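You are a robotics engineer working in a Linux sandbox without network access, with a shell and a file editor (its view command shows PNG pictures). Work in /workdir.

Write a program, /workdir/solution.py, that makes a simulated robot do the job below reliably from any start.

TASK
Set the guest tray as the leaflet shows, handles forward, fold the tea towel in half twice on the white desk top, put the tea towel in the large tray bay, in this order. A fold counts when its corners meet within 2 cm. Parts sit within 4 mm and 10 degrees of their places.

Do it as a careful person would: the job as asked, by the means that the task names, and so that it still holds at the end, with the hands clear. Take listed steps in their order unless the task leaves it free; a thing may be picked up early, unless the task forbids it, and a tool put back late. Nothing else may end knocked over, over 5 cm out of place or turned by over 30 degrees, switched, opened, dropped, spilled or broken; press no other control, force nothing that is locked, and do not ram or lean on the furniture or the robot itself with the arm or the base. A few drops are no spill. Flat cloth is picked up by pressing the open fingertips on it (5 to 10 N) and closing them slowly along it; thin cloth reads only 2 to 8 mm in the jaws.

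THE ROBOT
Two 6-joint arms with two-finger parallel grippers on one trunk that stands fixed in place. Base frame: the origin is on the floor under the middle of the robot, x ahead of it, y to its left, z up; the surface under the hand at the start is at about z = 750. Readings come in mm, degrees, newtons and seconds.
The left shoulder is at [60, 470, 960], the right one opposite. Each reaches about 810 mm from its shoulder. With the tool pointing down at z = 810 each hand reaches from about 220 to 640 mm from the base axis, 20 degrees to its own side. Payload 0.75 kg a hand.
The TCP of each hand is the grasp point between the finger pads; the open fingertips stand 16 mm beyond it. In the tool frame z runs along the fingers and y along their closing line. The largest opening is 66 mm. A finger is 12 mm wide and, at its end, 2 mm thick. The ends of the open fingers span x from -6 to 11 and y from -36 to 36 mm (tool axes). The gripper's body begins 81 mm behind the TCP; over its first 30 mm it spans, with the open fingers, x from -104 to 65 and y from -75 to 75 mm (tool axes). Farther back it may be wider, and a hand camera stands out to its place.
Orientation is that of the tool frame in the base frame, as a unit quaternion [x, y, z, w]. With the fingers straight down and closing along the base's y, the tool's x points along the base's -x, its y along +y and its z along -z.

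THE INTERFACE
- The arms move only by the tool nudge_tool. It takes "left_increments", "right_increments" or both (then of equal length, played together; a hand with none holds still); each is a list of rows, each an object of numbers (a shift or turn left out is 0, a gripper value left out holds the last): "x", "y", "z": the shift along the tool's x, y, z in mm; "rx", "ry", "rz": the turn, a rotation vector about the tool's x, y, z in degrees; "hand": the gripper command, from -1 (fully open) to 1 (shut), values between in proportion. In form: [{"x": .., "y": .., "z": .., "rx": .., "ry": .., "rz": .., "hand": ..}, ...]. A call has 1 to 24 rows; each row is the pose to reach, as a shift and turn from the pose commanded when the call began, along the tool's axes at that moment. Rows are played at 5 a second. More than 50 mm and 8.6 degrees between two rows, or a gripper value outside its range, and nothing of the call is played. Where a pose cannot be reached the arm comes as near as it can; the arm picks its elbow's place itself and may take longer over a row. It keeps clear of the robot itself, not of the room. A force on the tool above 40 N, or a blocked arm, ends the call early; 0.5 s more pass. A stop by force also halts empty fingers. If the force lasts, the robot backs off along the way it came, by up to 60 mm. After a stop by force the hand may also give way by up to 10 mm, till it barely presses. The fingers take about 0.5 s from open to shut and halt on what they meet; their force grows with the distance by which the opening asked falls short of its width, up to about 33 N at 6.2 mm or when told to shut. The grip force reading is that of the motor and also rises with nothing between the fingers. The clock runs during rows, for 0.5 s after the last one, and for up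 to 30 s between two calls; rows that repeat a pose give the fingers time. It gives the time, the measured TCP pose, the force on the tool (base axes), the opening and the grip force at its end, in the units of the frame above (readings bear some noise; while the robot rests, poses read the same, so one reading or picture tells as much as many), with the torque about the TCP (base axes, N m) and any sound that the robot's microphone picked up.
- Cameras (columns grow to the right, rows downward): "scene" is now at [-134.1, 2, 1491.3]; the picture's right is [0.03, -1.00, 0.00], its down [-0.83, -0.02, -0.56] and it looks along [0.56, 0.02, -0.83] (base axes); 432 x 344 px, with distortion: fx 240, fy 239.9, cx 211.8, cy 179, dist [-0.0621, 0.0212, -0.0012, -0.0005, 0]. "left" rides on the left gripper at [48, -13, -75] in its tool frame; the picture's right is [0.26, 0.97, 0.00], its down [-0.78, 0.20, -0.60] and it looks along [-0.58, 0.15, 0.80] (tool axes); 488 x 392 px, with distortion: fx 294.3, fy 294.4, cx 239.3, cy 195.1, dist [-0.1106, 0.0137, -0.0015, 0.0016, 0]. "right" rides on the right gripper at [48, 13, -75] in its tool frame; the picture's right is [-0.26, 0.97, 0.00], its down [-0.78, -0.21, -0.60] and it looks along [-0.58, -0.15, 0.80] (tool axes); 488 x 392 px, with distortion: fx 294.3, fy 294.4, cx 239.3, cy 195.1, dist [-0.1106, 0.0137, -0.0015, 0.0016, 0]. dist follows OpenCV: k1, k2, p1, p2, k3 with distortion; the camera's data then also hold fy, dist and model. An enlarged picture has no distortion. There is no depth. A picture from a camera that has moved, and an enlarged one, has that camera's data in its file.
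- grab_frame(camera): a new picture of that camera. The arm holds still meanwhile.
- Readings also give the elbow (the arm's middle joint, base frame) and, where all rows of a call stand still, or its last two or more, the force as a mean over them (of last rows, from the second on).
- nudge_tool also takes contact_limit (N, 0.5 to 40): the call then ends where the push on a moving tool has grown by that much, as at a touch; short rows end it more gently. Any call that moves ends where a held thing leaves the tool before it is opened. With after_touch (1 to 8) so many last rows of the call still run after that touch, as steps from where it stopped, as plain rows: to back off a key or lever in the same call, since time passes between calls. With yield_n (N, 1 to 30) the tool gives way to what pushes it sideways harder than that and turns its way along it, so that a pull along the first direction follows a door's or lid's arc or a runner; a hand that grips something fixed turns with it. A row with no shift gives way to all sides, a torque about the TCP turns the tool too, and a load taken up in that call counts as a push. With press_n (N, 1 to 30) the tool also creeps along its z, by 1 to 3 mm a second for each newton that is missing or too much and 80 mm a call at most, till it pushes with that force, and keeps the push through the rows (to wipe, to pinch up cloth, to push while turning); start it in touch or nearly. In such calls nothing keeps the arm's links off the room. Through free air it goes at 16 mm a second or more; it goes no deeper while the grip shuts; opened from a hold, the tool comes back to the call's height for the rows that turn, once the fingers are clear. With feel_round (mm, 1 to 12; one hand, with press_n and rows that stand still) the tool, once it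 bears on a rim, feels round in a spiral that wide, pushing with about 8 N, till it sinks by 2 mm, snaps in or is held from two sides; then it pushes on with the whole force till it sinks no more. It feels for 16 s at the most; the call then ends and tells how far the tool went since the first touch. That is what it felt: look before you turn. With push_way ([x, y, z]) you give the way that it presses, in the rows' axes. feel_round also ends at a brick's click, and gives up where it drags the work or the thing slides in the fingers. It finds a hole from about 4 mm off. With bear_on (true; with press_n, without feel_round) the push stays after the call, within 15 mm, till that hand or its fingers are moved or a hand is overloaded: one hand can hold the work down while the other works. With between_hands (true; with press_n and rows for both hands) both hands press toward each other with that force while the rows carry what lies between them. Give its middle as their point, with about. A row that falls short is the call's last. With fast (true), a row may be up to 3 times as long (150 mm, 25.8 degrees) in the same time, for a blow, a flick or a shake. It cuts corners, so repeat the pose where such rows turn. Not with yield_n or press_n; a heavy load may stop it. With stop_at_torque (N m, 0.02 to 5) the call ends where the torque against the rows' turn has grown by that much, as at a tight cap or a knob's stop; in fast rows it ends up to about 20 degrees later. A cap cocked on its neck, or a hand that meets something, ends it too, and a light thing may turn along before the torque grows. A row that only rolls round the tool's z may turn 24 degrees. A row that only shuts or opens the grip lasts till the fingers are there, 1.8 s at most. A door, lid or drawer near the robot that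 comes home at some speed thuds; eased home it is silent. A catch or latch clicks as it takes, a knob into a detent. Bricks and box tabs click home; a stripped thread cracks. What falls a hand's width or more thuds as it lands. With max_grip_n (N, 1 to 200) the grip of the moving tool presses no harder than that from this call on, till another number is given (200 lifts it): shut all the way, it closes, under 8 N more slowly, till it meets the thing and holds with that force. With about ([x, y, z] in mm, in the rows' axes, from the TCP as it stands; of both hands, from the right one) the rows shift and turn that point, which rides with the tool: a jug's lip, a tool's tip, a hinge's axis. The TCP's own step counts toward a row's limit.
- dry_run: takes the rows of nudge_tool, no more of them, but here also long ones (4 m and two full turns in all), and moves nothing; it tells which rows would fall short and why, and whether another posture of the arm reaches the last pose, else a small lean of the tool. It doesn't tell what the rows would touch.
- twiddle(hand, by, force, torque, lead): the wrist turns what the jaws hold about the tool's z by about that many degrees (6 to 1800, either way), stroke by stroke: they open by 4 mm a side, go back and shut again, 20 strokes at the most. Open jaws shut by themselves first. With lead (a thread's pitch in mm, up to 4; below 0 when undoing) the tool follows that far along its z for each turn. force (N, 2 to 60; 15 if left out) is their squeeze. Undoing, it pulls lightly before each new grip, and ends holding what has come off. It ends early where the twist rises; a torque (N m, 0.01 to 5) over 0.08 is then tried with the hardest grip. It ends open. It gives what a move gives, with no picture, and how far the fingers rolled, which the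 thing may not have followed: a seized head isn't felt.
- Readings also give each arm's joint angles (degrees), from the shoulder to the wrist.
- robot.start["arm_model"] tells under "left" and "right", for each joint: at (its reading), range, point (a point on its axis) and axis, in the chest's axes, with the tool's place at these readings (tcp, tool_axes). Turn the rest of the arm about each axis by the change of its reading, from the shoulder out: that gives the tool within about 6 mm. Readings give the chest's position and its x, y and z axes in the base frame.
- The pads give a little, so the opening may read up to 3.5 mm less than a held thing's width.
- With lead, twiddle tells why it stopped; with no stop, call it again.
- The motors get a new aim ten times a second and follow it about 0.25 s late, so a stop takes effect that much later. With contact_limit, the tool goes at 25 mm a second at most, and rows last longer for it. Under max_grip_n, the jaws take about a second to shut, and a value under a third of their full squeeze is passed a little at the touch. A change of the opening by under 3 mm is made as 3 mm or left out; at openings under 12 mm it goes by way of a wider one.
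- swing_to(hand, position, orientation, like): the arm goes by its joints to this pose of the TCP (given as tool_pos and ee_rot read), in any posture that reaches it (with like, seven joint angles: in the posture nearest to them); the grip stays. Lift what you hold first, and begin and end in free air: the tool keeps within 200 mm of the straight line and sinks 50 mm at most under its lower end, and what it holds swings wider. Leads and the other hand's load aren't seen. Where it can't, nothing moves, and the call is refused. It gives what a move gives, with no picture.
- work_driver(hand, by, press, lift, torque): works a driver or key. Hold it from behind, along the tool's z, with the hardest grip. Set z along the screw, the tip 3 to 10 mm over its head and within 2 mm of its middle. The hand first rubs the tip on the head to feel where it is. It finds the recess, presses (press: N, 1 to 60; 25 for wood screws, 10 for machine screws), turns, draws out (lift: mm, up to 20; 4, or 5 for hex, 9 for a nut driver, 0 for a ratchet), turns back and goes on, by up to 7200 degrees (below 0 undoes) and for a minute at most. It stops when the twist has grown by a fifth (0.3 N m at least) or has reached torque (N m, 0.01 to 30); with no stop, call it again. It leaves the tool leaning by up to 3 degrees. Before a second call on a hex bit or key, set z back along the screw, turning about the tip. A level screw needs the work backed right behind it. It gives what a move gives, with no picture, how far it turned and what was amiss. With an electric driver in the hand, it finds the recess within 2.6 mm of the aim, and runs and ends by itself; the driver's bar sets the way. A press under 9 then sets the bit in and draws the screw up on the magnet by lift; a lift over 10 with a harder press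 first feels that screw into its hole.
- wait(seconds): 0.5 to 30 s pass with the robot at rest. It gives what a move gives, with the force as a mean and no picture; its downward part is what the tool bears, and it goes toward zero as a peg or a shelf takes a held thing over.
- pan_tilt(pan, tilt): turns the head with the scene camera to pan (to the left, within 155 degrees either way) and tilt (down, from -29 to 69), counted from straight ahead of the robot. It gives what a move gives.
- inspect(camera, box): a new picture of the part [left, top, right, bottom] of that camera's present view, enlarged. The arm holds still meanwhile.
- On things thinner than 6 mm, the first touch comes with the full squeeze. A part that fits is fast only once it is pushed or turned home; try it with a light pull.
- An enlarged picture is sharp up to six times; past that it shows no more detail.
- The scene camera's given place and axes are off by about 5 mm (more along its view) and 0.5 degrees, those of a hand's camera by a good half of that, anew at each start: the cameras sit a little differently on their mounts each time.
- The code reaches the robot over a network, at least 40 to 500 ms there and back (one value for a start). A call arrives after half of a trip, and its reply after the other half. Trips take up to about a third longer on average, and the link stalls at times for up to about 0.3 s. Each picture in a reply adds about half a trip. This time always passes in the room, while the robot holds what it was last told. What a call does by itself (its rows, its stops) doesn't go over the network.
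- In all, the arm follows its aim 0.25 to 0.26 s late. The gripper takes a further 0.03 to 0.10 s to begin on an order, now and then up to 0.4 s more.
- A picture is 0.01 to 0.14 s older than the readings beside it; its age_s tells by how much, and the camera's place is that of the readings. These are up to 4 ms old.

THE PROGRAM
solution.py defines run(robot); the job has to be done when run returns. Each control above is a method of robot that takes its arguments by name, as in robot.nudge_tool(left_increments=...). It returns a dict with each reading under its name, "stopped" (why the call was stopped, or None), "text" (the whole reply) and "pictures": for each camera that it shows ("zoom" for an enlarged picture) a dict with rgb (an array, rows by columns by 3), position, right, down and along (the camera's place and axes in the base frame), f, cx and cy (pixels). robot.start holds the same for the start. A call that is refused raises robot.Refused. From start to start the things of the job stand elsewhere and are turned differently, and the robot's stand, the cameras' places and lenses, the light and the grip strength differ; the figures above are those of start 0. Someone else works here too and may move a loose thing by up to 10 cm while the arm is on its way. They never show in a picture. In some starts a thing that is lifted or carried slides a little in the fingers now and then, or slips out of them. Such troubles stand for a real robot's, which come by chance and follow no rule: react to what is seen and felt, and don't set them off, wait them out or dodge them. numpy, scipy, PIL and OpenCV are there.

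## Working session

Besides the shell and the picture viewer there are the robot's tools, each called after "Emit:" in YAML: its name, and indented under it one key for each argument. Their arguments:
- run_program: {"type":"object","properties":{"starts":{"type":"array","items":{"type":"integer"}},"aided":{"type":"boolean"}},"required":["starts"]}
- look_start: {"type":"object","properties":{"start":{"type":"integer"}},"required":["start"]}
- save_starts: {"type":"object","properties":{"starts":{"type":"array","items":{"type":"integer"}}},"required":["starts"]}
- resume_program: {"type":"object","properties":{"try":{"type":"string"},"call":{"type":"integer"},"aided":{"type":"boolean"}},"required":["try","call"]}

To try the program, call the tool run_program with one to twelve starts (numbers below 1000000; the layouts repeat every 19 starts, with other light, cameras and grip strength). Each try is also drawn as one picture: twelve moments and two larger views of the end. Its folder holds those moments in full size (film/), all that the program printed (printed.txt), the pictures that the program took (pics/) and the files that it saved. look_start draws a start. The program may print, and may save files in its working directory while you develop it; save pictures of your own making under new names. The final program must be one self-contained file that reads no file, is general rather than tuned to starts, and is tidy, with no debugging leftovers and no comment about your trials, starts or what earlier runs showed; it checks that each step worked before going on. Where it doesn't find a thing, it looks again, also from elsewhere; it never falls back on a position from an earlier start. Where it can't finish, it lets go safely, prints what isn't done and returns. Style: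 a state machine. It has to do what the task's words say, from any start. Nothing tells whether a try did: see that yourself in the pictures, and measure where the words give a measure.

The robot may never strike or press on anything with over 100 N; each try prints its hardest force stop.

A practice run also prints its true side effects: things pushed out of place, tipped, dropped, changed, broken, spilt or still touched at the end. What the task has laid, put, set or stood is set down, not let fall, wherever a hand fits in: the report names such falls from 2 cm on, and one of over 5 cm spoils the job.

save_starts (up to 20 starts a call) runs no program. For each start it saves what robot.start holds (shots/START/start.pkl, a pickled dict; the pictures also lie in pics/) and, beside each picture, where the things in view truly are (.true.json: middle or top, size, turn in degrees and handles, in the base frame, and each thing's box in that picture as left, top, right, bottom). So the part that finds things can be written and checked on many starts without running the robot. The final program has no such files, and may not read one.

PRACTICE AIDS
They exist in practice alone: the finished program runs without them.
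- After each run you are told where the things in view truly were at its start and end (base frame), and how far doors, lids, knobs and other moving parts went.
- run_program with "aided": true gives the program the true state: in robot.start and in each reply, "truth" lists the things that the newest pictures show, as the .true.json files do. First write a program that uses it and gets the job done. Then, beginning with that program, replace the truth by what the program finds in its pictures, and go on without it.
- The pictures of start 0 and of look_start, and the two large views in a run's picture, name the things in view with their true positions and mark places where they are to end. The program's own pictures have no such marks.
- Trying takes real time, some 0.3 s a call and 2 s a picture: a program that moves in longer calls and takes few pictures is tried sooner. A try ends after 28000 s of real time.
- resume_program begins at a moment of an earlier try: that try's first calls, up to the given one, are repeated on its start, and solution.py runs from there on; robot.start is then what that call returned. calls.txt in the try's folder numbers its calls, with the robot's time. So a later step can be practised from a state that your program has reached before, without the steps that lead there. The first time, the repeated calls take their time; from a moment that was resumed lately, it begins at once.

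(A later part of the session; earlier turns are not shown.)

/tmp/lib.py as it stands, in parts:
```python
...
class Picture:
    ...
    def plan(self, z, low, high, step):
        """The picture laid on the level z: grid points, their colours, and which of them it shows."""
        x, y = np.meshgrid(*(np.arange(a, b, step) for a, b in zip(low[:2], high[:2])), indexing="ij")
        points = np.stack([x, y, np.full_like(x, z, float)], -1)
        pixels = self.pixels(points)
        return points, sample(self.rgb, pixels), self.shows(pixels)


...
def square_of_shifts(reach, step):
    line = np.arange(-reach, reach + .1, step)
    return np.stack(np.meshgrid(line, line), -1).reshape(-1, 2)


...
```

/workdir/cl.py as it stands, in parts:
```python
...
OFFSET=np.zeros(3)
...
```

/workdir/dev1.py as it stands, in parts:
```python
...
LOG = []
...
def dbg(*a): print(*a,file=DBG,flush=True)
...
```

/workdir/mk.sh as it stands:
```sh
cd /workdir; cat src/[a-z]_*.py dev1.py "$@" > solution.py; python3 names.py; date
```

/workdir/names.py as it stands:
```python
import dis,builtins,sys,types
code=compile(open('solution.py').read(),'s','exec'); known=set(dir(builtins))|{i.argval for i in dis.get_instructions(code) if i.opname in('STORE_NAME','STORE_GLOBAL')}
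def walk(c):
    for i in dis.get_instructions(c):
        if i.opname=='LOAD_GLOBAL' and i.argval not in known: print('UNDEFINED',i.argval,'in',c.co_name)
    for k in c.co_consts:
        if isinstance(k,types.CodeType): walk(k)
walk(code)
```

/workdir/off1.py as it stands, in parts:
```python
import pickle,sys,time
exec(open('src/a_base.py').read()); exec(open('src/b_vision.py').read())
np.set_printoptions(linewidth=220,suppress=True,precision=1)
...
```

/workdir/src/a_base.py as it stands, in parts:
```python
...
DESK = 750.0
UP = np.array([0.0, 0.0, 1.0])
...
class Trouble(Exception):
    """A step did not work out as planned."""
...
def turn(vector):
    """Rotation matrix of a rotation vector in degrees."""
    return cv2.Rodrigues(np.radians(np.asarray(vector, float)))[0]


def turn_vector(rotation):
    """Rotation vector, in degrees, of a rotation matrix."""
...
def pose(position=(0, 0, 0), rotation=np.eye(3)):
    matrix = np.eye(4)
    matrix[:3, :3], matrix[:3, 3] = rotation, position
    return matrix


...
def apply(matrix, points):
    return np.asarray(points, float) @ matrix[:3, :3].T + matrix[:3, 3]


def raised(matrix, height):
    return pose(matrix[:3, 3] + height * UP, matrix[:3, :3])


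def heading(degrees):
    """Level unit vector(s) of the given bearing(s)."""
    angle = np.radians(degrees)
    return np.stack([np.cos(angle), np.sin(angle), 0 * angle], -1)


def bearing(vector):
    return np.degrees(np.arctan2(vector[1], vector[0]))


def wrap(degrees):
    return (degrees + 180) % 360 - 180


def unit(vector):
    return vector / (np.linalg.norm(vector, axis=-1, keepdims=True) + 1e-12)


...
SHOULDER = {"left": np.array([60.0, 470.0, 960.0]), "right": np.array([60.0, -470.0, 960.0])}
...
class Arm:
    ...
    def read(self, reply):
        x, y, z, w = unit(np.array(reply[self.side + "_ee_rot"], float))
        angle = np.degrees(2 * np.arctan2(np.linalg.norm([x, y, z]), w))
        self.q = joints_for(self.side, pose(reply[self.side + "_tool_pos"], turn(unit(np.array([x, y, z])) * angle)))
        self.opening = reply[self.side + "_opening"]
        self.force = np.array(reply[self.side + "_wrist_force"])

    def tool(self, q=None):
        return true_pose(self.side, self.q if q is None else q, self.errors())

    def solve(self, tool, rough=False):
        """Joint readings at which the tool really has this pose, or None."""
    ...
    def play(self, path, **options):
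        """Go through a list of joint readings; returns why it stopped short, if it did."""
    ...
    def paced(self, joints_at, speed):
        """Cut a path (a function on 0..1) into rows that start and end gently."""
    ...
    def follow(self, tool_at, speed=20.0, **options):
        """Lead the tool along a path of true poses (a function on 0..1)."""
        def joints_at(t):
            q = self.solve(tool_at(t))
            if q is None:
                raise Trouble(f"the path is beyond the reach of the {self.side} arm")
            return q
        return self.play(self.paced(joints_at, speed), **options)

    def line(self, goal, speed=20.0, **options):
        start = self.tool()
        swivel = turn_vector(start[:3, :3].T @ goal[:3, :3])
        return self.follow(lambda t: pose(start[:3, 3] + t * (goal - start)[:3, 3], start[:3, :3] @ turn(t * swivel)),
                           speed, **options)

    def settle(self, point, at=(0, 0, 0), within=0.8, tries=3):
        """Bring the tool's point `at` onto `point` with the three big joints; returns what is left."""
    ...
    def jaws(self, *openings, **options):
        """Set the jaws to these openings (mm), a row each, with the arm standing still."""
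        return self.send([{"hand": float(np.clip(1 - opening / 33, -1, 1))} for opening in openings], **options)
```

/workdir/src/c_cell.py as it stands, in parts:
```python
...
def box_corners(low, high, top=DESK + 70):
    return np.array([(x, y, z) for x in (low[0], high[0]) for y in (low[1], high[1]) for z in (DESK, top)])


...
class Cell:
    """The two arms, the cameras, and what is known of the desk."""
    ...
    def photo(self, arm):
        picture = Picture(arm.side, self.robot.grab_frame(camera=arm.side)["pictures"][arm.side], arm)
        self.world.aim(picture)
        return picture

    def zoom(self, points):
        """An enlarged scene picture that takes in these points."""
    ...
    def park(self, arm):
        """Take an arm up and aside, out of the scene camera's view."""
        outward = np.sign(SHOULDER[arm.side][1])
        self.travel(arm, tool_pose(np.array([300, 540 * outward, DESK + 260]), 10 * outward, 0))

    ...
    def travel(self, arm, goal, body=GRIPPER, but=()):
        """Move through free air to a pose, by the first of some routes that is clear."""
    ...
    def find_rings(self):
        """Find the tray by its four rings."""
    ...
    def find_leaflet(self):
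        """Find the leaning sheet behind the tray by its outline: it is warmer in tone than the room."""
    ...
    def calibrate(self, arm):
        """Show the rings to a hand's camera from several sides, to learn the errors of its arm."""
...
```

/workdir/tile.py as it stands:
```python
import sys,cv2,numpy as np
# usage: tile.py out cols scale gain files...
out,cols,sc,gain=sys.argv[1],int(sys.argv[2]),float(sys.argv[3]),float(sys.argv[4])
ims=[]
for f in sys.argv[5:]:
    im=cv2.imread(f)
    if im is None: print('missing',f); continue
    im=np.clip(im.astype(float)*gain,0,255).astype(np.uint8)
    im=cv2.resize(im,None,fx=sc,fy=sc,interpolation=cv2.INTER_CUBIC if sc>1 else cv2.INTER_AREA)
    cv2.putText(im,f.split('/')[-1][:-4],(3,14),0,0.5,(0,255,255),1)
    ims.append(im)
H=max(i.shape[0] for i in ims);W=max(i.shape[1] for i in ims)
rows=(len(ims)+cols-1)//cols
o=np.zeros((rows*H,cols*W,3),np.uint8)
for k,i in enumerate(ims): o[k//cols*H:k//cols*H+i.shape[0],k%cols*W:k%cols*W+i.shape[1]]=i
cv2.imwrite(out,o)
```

View /workdir/v/a.png

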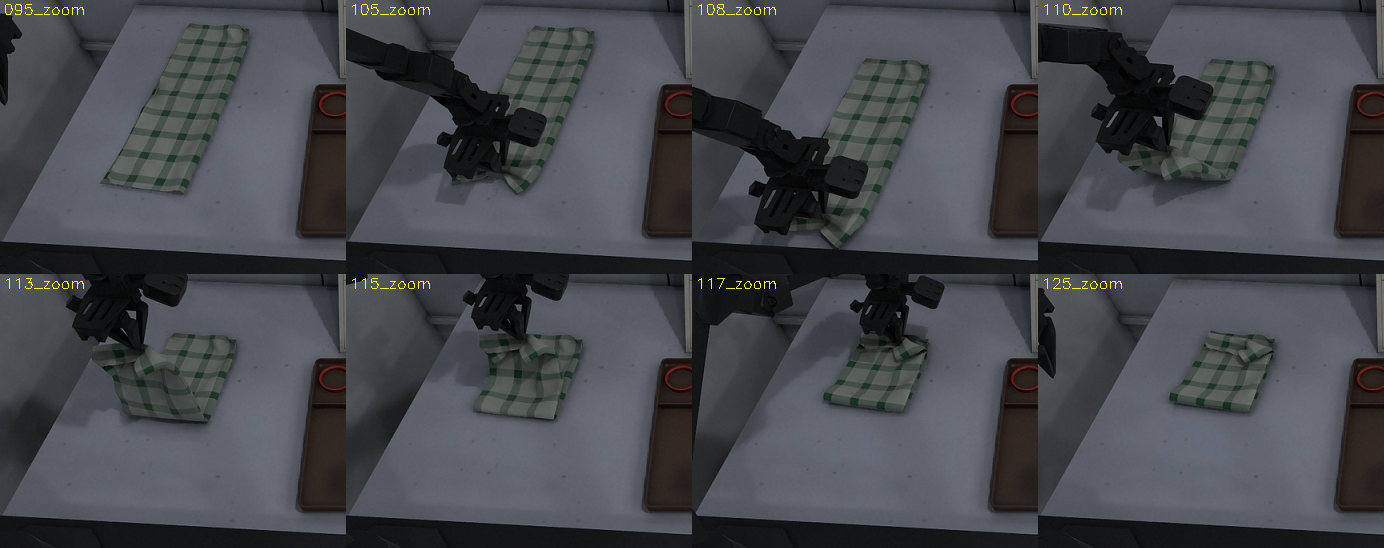

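View /workdir/runs/013_start58/film.png

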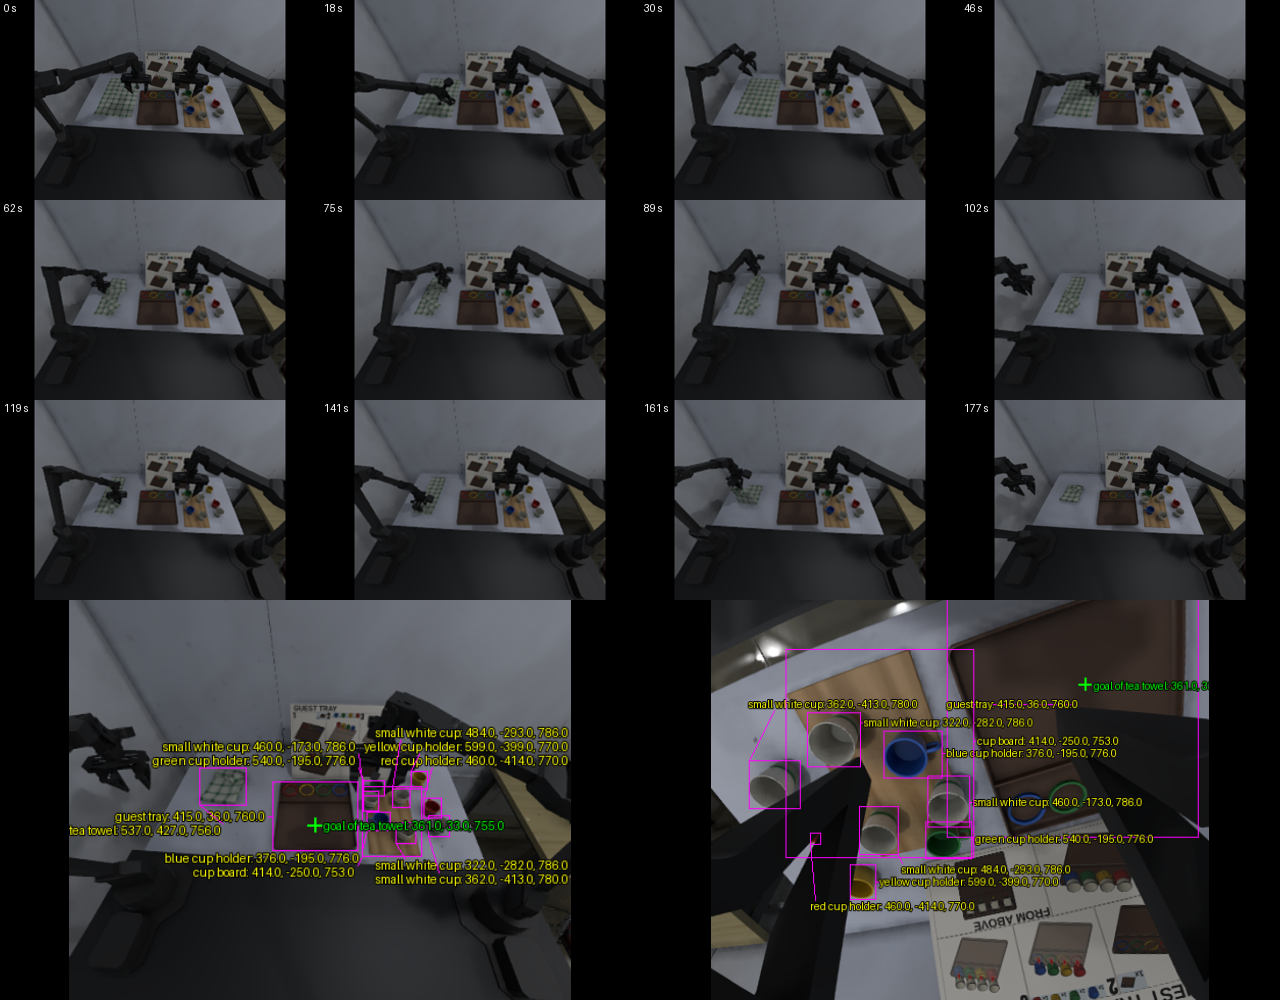

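```bash
cd /workdir && for n in 96 153; do grep -v learn runs/013_start$n/dbg.txt | sed -n 9,22p | cut -c1-170; ls runs/013_start$n/pics/*.png | sed -n 18,25p | xargs -n1 basename | tr '\n' ' '; echo; done; python3 tile.py v/a.png 4 0.8 1.3 $(for n in 96 153 58; do ls runs/013_start$n/pics/*.png | sed -n '19,21p;24p'; done)
```

```text
  towel MID 38 [[314, 513, 752], [428, 318, 751], [560, 309, 754], [729, 493, 752]] 0.55 776.0 near [ 114. -195.] far [-169. -184.]
   wedge [561.8 310.  752. ] 56
    over 42 lean 0 tips [-0.2 -0.5  1.8] roll -0.14 F [ 0.5 -0.1  5.1] open 24.0 75.5
    pressed 43 lean 0 tips [ 0.3 -0.7  1.8] roll -0.08 F [ 2.1  0.  10.5] open 24.0 77.8
    closed 44 lean 0 tips [-0.  -0.2  1.9] roll 0.1 F [ 1.4  0.5 11.6] open 0.0 81.2
  towel  46 [[314, 513, 752], [428, 318, 751], [564, 312, 751], [730, 492, 752]] 0.55 776.0 near [ 114. -195.] far [-166. -180.]
    led [645.8 400.9 853.5] None open 0.0 F [-9.7  0.5  0.3]
  towel  48 [[314, 513, 752], [428, 318, 751], [560, 305, 754], [730, 492, 752]] 0.55 776.0 near [ 114. -195.] far [-170. -187.]
    led [725.9 485.2 756. ] None open 0.0 F [-10.1  -0.4   1.4]
  towel  50 [[314, 513, 752], [428, 318, 751], [560, 305, 754], [730, 492, 751]] 0.55 776.0 near [ 114. -195.] far [-170. -187.]
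  towel FLAP 57 [[314, 513, 752], [428, 318, 751], [560, 305, 754], [729, 491, 752]] 0.55 776.0 near [ 114. -195.] far [-169. -186.]
   wedge [428.2 319.  752. ] 108
    over 61 lean 0 tips [ 0.9 -1.   1.8] roll -0.23 F [0.3 0.1 2.5] open 24.0 105.7
    pressed 62 lean 0 tips [ 0.8 -0.9  1.4] roll -0.4 F [ 0.9 -0.1  9.1] open 24.0 107.9
044_left.png 048_zoom.png 057_left.png 058_zoom.png 060_zoom.png 063_zoom.png 064_left.png 067_left.png 
  towel MID 37 [[314, 510, 752], [446, 307, 751], [541, 305, 753], [730, 482, 752]] 0.55 782.0 near [ 132. -203.] far [-189. -177.]
   wedge [545.4 298.5 752. ] 44
    over 41 lean 0 tips [-0.  -0.2  2. ] roll 0.24 F [ 0.3 -0.2  3.1] open 23.7 78.9
    pressed 42 lean 0 tips [ 0.2 -0.2  1.6] roll 0.49 F [ 1.1  0.  10.8] open 23.5 81.2
    closed 43 lean 0 tips [ 0.4 -1.4  2.1] roll 0.73 F [2.8 0.5 9.9] open 0.1 88.6
  towel  45 [[314, 510, 752], [446, 307, 751], [547, 311, 750], [730, 482, 752]] 0.56 782.0 near [ 132. -203.] far [-183. -171.]
    led [639.7 386.6 853.5] stopped in row 5 (left hand): the held thing left the tool; the commanded pose is now the measured one open 0.0 F [-0.2  0.3  0.5]
  towel  47 [[314, 510, 752], [446, 307, 751], [538, 301, 754], [730, 482, 752]] 0.56 782.0 near [ 132. -203.] far [-192. -181.]
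043_left.png 047_zoom.png 056_left.png 057_zoom.png 059_zoom.png 
```

View /workdir/v/a.png

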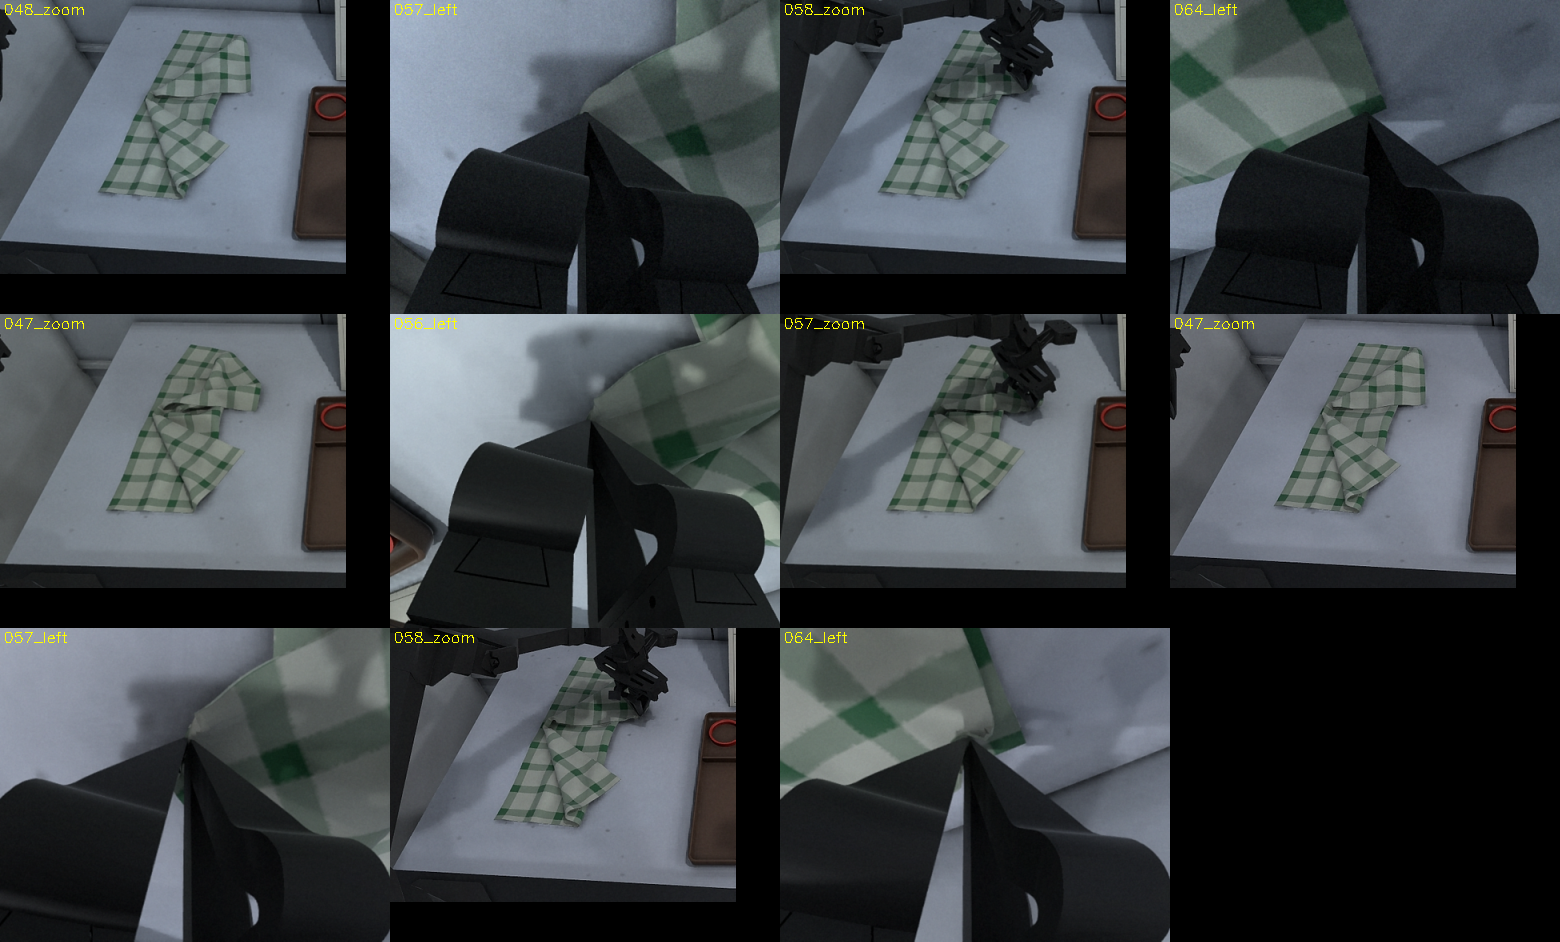

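```bash
cd /workdir && python3 - <<'E'
s=open('src/a_base.py').read()
old=s[s.index('        """Lead the tool along a path of true poses'):s.index('    def line(self')]
new='''        """Lead the tool from where it is along a path of true poses (a function on 0..1)."""
        def joints_at(t):
            q = self.solve(tool_at(t))
            if q is None:
                raise Trouble(f"the path is beyond the reach of the {self.side} arm")
            return q
        lag = self.q - joints_at(0)
        return self.play(self.paced(lambda t: joints_at(t) + (1 - t) ** 2 * lag, speed), **options)

'''
open('src/a_base.py','w').write(s.replace(old,new))
E
cat > cl2.py <<'E'
import os
from scipy.interpolate import PchipInterpolator
NUMBER=int(os.getcwd().split('start')[-1]) if 'start' in os.getcwd() else 0
FLAT=np.array([1,1,0.]); OFFSET=np.zeros(3); TIPS=np.array([2.7,0,16])
def towel(robot,tag=''):
    for t in robot.truth:
        if t['name']=='tea towel':
            c=np.array(t['own_corners'],float); dbg('  towel',tag,len(LOG)-1,c.astype(int).tolist(),t['lies_open'],t['top_z'],'near',(c[1]-c[0]),'far',(c[2]-c[3])); return c
def snap(C,tag='',box=((220,150),(760,630),760)):
    C.pic=C.zoom(box_corners(*box)); return towel(C.robot,tag)+OFFSET
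def away(C,tag='',**k):
    L=C.arms['left']; L.line(raised(L.tool(),30)); C.park(L); return snap(C,tag,**k)
def tips_pose(L,p,yaw,toward=None,lean=0,elbow=34):
    toward=bearing(p-SHOULDER['left']) if toward is None else toward
    for l in range(lean,70):
        R=turn(-l*heading(toward+90))@turn([0,0,yaw])@turn([0,180,0]); T=pose(p-R@TIPS,R)
        low=min((R@(x,y,0))[2] for x in(-4.5,4.8) for y in(-1,1)); T=raised(T,-low)
        q=L.solve(T)
        if q is not None and q[2]>elbow: return T
    raise Trouble('reach')
def tips(L): return apply(L.tool(),TIPS)
def yaw_of(L): return bearing(L.tool()[:3,1])-90
def pushway(L):
    t=L.tool(); J=np.array([apply(L.tool(L.q+.1*s),(0,0,16))-apply(t,(0,0,16)) for s in np.eye(6)])/.1
    give=J.T@(np.array([.15,.15,.125,.5,.5,.5])*J[:,2]); return (t[:3,:3].T@-unit(give)).tolist()
def pinch(C,g,yaw,w=24,N=7,z=DESK+1):
    L=C.arms['left']; g=np.array([g[0],g[1],z]); out=bearing(g-SHOULDER['left']); T=tips_pose(L,g,yaw,yaw if abs(wrap(yaw-out))<90 else yaw+180)
    C.travel(L,raised(T,45)); L.jaws(w,w); C.photo(L); L.line(raised(T,8)); L.line(raised(T,1.5),6); L.settle(apply(T,TIPS)+UP*1.5,TIPS,1.5,1)
    L.jaws(*[w]*8,press_n=N,push_way=pushway(L))
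    L.jaws(*np.linspace(w,0,int(w/4)+1),0,0,press_n=N,push_way=pushway(L)); dbg('    closed',len(LOG)-1,'g',g,'yaw',round(yaw),'off',tips(L)-g,'open',L.opening); C.photo(L); L.last_way*=0
    return L.opening>.6
def carry(L,poses,speed=14):
    poses=[L.tool()]+list(poses); R0=poses[0][:3,:3]
    v=np.array([np.r_[apply(T,TIPS),turn_vector(T[:3,:3]@R0.T)] for T in poses]); d=np.r_[0,np.cumsum(np.linalg.norm(np.diff(v,axis=0),axis=1)+.01)]; f=PchipInterpolator(d/d[-1],v)
    def at(t): x=f(t); R=turn(x[3:])@R0; return pose(x[:3]-R@TIPS,R)
    r=L.follow(at,speed); dbg('    led',tips(L),r and r[:60],'open',L.opening); return r
def arch(L,t,H,yaw1,**k):
    g,yaw0=tips(L),yaw_of(L); yaw1=yaw0+wrap(yaw1-yaw0)
    return [tips_pose(L,g+(t-g)*s+UP*H*h,yaw0+(yaw1-yaw0)*s,**k) for s,h in ((.25,.57),(.5,1),(.75,.6),(1,0))]
def setup(robot):
    C=Cell(robot); L,R=C.arms['left'],C.arms['right']; W=C.world
    C.park(L)
    if not os.environ.get('MOCK'): C.find_rings(); C.find_leaflet(); C.calibrate(L); C.park(L)
    return C
def wedge(C,near,reach=25):
    pts,rgb,sh=C.pic.plan(752,near-reach-60,near+reach+60,1.5); f=np.log((rgb[...,1]+3)/(rgb[...,2]+3)); lo=np.percentile(f[sh],15)
    f=np.clip((f-lo-.075)/.03,-1,1)*sh; sq=square_of_shifts(54,1.5).reshape(73,73,2)[...,::-1]; best=(-1,)
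    for b in range(0,360,4):
        a1,a2=sq@heading(b-45)[:2],sq@heading(b+45)[:2]; m=np.minimum(a1,a2); k=np.clip(m/1.5,-1,1)*(abs(m)<9)*(np.maximum(a1,a2)<45); k=np.where(k>0,k/k[k>0].sum(),k/-k[k<0].sum())/2
        r=cv2.filter2D(f.astype(np.float32),-1,k)*(np.linalg.norm((pts-near)[...,:2],axis=-1)<reach)
        if r.max()>best[0]: best=r.max(),pts.reshape(-1,3)[r.argmax()],b
    return best[1:]
def begin(robot):
    C=setup(robot); c=snap(C,'begin'); OFFSET[:]=np.mean([wedge(C,p)[0]-p for p in c],0)*FLAT; dbg('offset',OFFSET); return C,c+OFFSET
def axes(c): return unit((c[2]+c[3]-c[0]-c[1])*FLAT),unit((c[0]+c[3]-c[1]-c[2])*FLAT)
def hand_yaw(closing,like): return like+(closing-90-like+90)%180-90
def let_go(C,rel,w,out):
    L=C.arms['left']; C.photo(L)
    if rel==0: L.jaws(w/2,w,w)
    if rel==1: L.jaws(12,12); L.line(pose(25*out+8*UP)@L.tool(),6)
    if rel==2: L.jaws(*[0]*6,press_n=2,push_way=pushway(L)); L.jaws(*np.linspace(6,w+10,8),w+10,press_n=2,push_way=pushway(L)); C.photo(L); L.last_way*=0
    L.line(raised(L.tool(),30),8); C.photo(L)
def mid_fold(C,c,H,beyond):
    L=C.arms['left']; u,v=axes(c); pinch(C,(c[1]+c[2])/2+8*v,bearing(u),24); c=snap(C)
    carry(L,arch(L,(c[0]+c[3])/2*FLAT+beyond*v+UP*(DESK+6),H,bearing(u))); snap(C); let_go(C,0,24,v); return away(C,'MID')
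def flap(C,c,far,across,d,w,rel,FH=110,short=0):
    L=C.arms['left']; i,j=(2,3) if far>0 else (1,0)
    for attempt in range(3):
        p,b=wedge(C,c[i]); dbg('   wedge',p-c[i],b); u=unit((c[3]-c[0])*FLAT); out=heading(bearing(u)+90-45*far)
        yaw1=hand_yaw(bearing(out)+90*across,0); turned=wrap(bearing(out)-(b+180)); turned=turned%360 if far>0 else -(-turned%360)
        yaw0=hand_yaw(b+90*across,0)
        if pinch(C,p+d*heading(b),yaw0,w): break
        L.jaws(w,w); c=away(C,'MISS'); d+=3; w+=4
    c=snap(C); t=c[j]*FLAT-short*out+UP*(DESK+6)
    carry(L,arch(L,t,FH,hand_yaw(bearing(out)+90*across,yaw0))); snap(C); let_go(C,rel,w,out); return away(C,'FLAP')
def lay(C,end,way,yaw,lean=0,length=210,z=DESK+9,steps=None):
    L=C.arms['left']; P=lambda s,h,l:tips_pose(L,end*FLAT-s*way+UP*(z+h),yaw,bearing(-way) if lean else None,int(l*lean))
    carry(L,[P(length+30,length+15,0)]); snap(C,'hang',BOX)
    carry(L,[P(length-35,length-35,.2),P(length/2,length/2-5,.6)]); snap(C,'',BOX); carry(L,[P(35,25,1),P(0,0,1)]); snap(C,'',BOX)
BOX=((220,150),(760,630),850)
E
cat > e10.py <<'E'
def main(robot):
    k=(NUMBER-1)//19-11; C,c=begin(robot); L=C.arms['left']
    beyond,across,d,w,rel,short,w2,lean2=[(0,1,22,30,0,22,44,0),(0,1,22,30,2,22,60,0),(0,1,18,24,0,18,60,30),(0,1,18,24,2,18,44,30),(0,1,28,40,0,28,60,0),(0,1,28,40,2,28,30,0),
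        (8,1,22,30,0,22,60,30),(8,1,22,30,2,22,44,0),(0,0,13,30,1,8,60,0),(8,0,13,30,1,8,44,30),(0,0,13,30,2,12,60,0),(8,0,10,24,1,5,60,0)][k]
    dbg('VARIANT',beyond,across,d,w,rel,short,w2,lean2); c=mid_fold(C,c,120,beyond)
    for far in (1,-1): c=flap(C,c,far,across,d,w,rel,short=short)
    N,F=(c[0]+c[1])/2*FLAT,(c[2]+c[3])/2*FLAT; u=unit(F-N); v=np.cross(UP,u); yaw=bearing(u)-90; g=(N+F)/2-72*v
    pinch(C,g,yaw,w2,z=DESK+3); snap(C)
    carry(L,[tips_pose(L,g+UP*(DESK+110),yaw)]); snap(C,'',BOX); carry(L,[tips_pose(L,g+UP*(DESK+230),yaw)])
    lay(C,g-230*u,-u,yaw,lean2,210-w2/2); let_go(C,0,w2/2,u); c=away(C,'SECOND'); dbg('spread',(c-c.mean(0)).round().tolist())
E
sh mk.sh cl2.py e10.py; python3 mock.py 210 248 362; python3 -c "print([1+19*(11+k) for k in range(12)])"
```

```text
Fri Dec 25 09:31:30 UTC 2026
real 2 cpu 2
210 ok 56 130
real 2 cpu 4
248 ok 56 131
real 1 cpu 5
362 Traceback (most recent call last):
  File "/workdir/solution.py", line 910, in flap
    if pinch(C,p+d*heading(b),yaw0,w): break
       ~~~~~^^^^^^^^^^^^^^^^^^^^^^^^^
  File "/workdir/solution.py", line 865, in pinch
    L=C.arms['left']; g=np.array([g[0],g[1],z]); out=bearing(g-SHOULDER['left']); T=tips_pose(L,g,yaw,yaw if abs(wrap(yaw-out))<90 else yaw+180)
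                                                                                    ~~~~~~~~~^^^^^^^^^^^^^^^^^^^^^^^^^^^^^^^^^^^^^^^^^^^^^^^^^^^
  File "/workdir/solution.py", line 858, in tips_pose
    raise Trouble('reach')
<run_path>.Trouble: reach

[210, 229, 248, 267, 286, 305, 324, 343, 362, 381, 400, 419]
```

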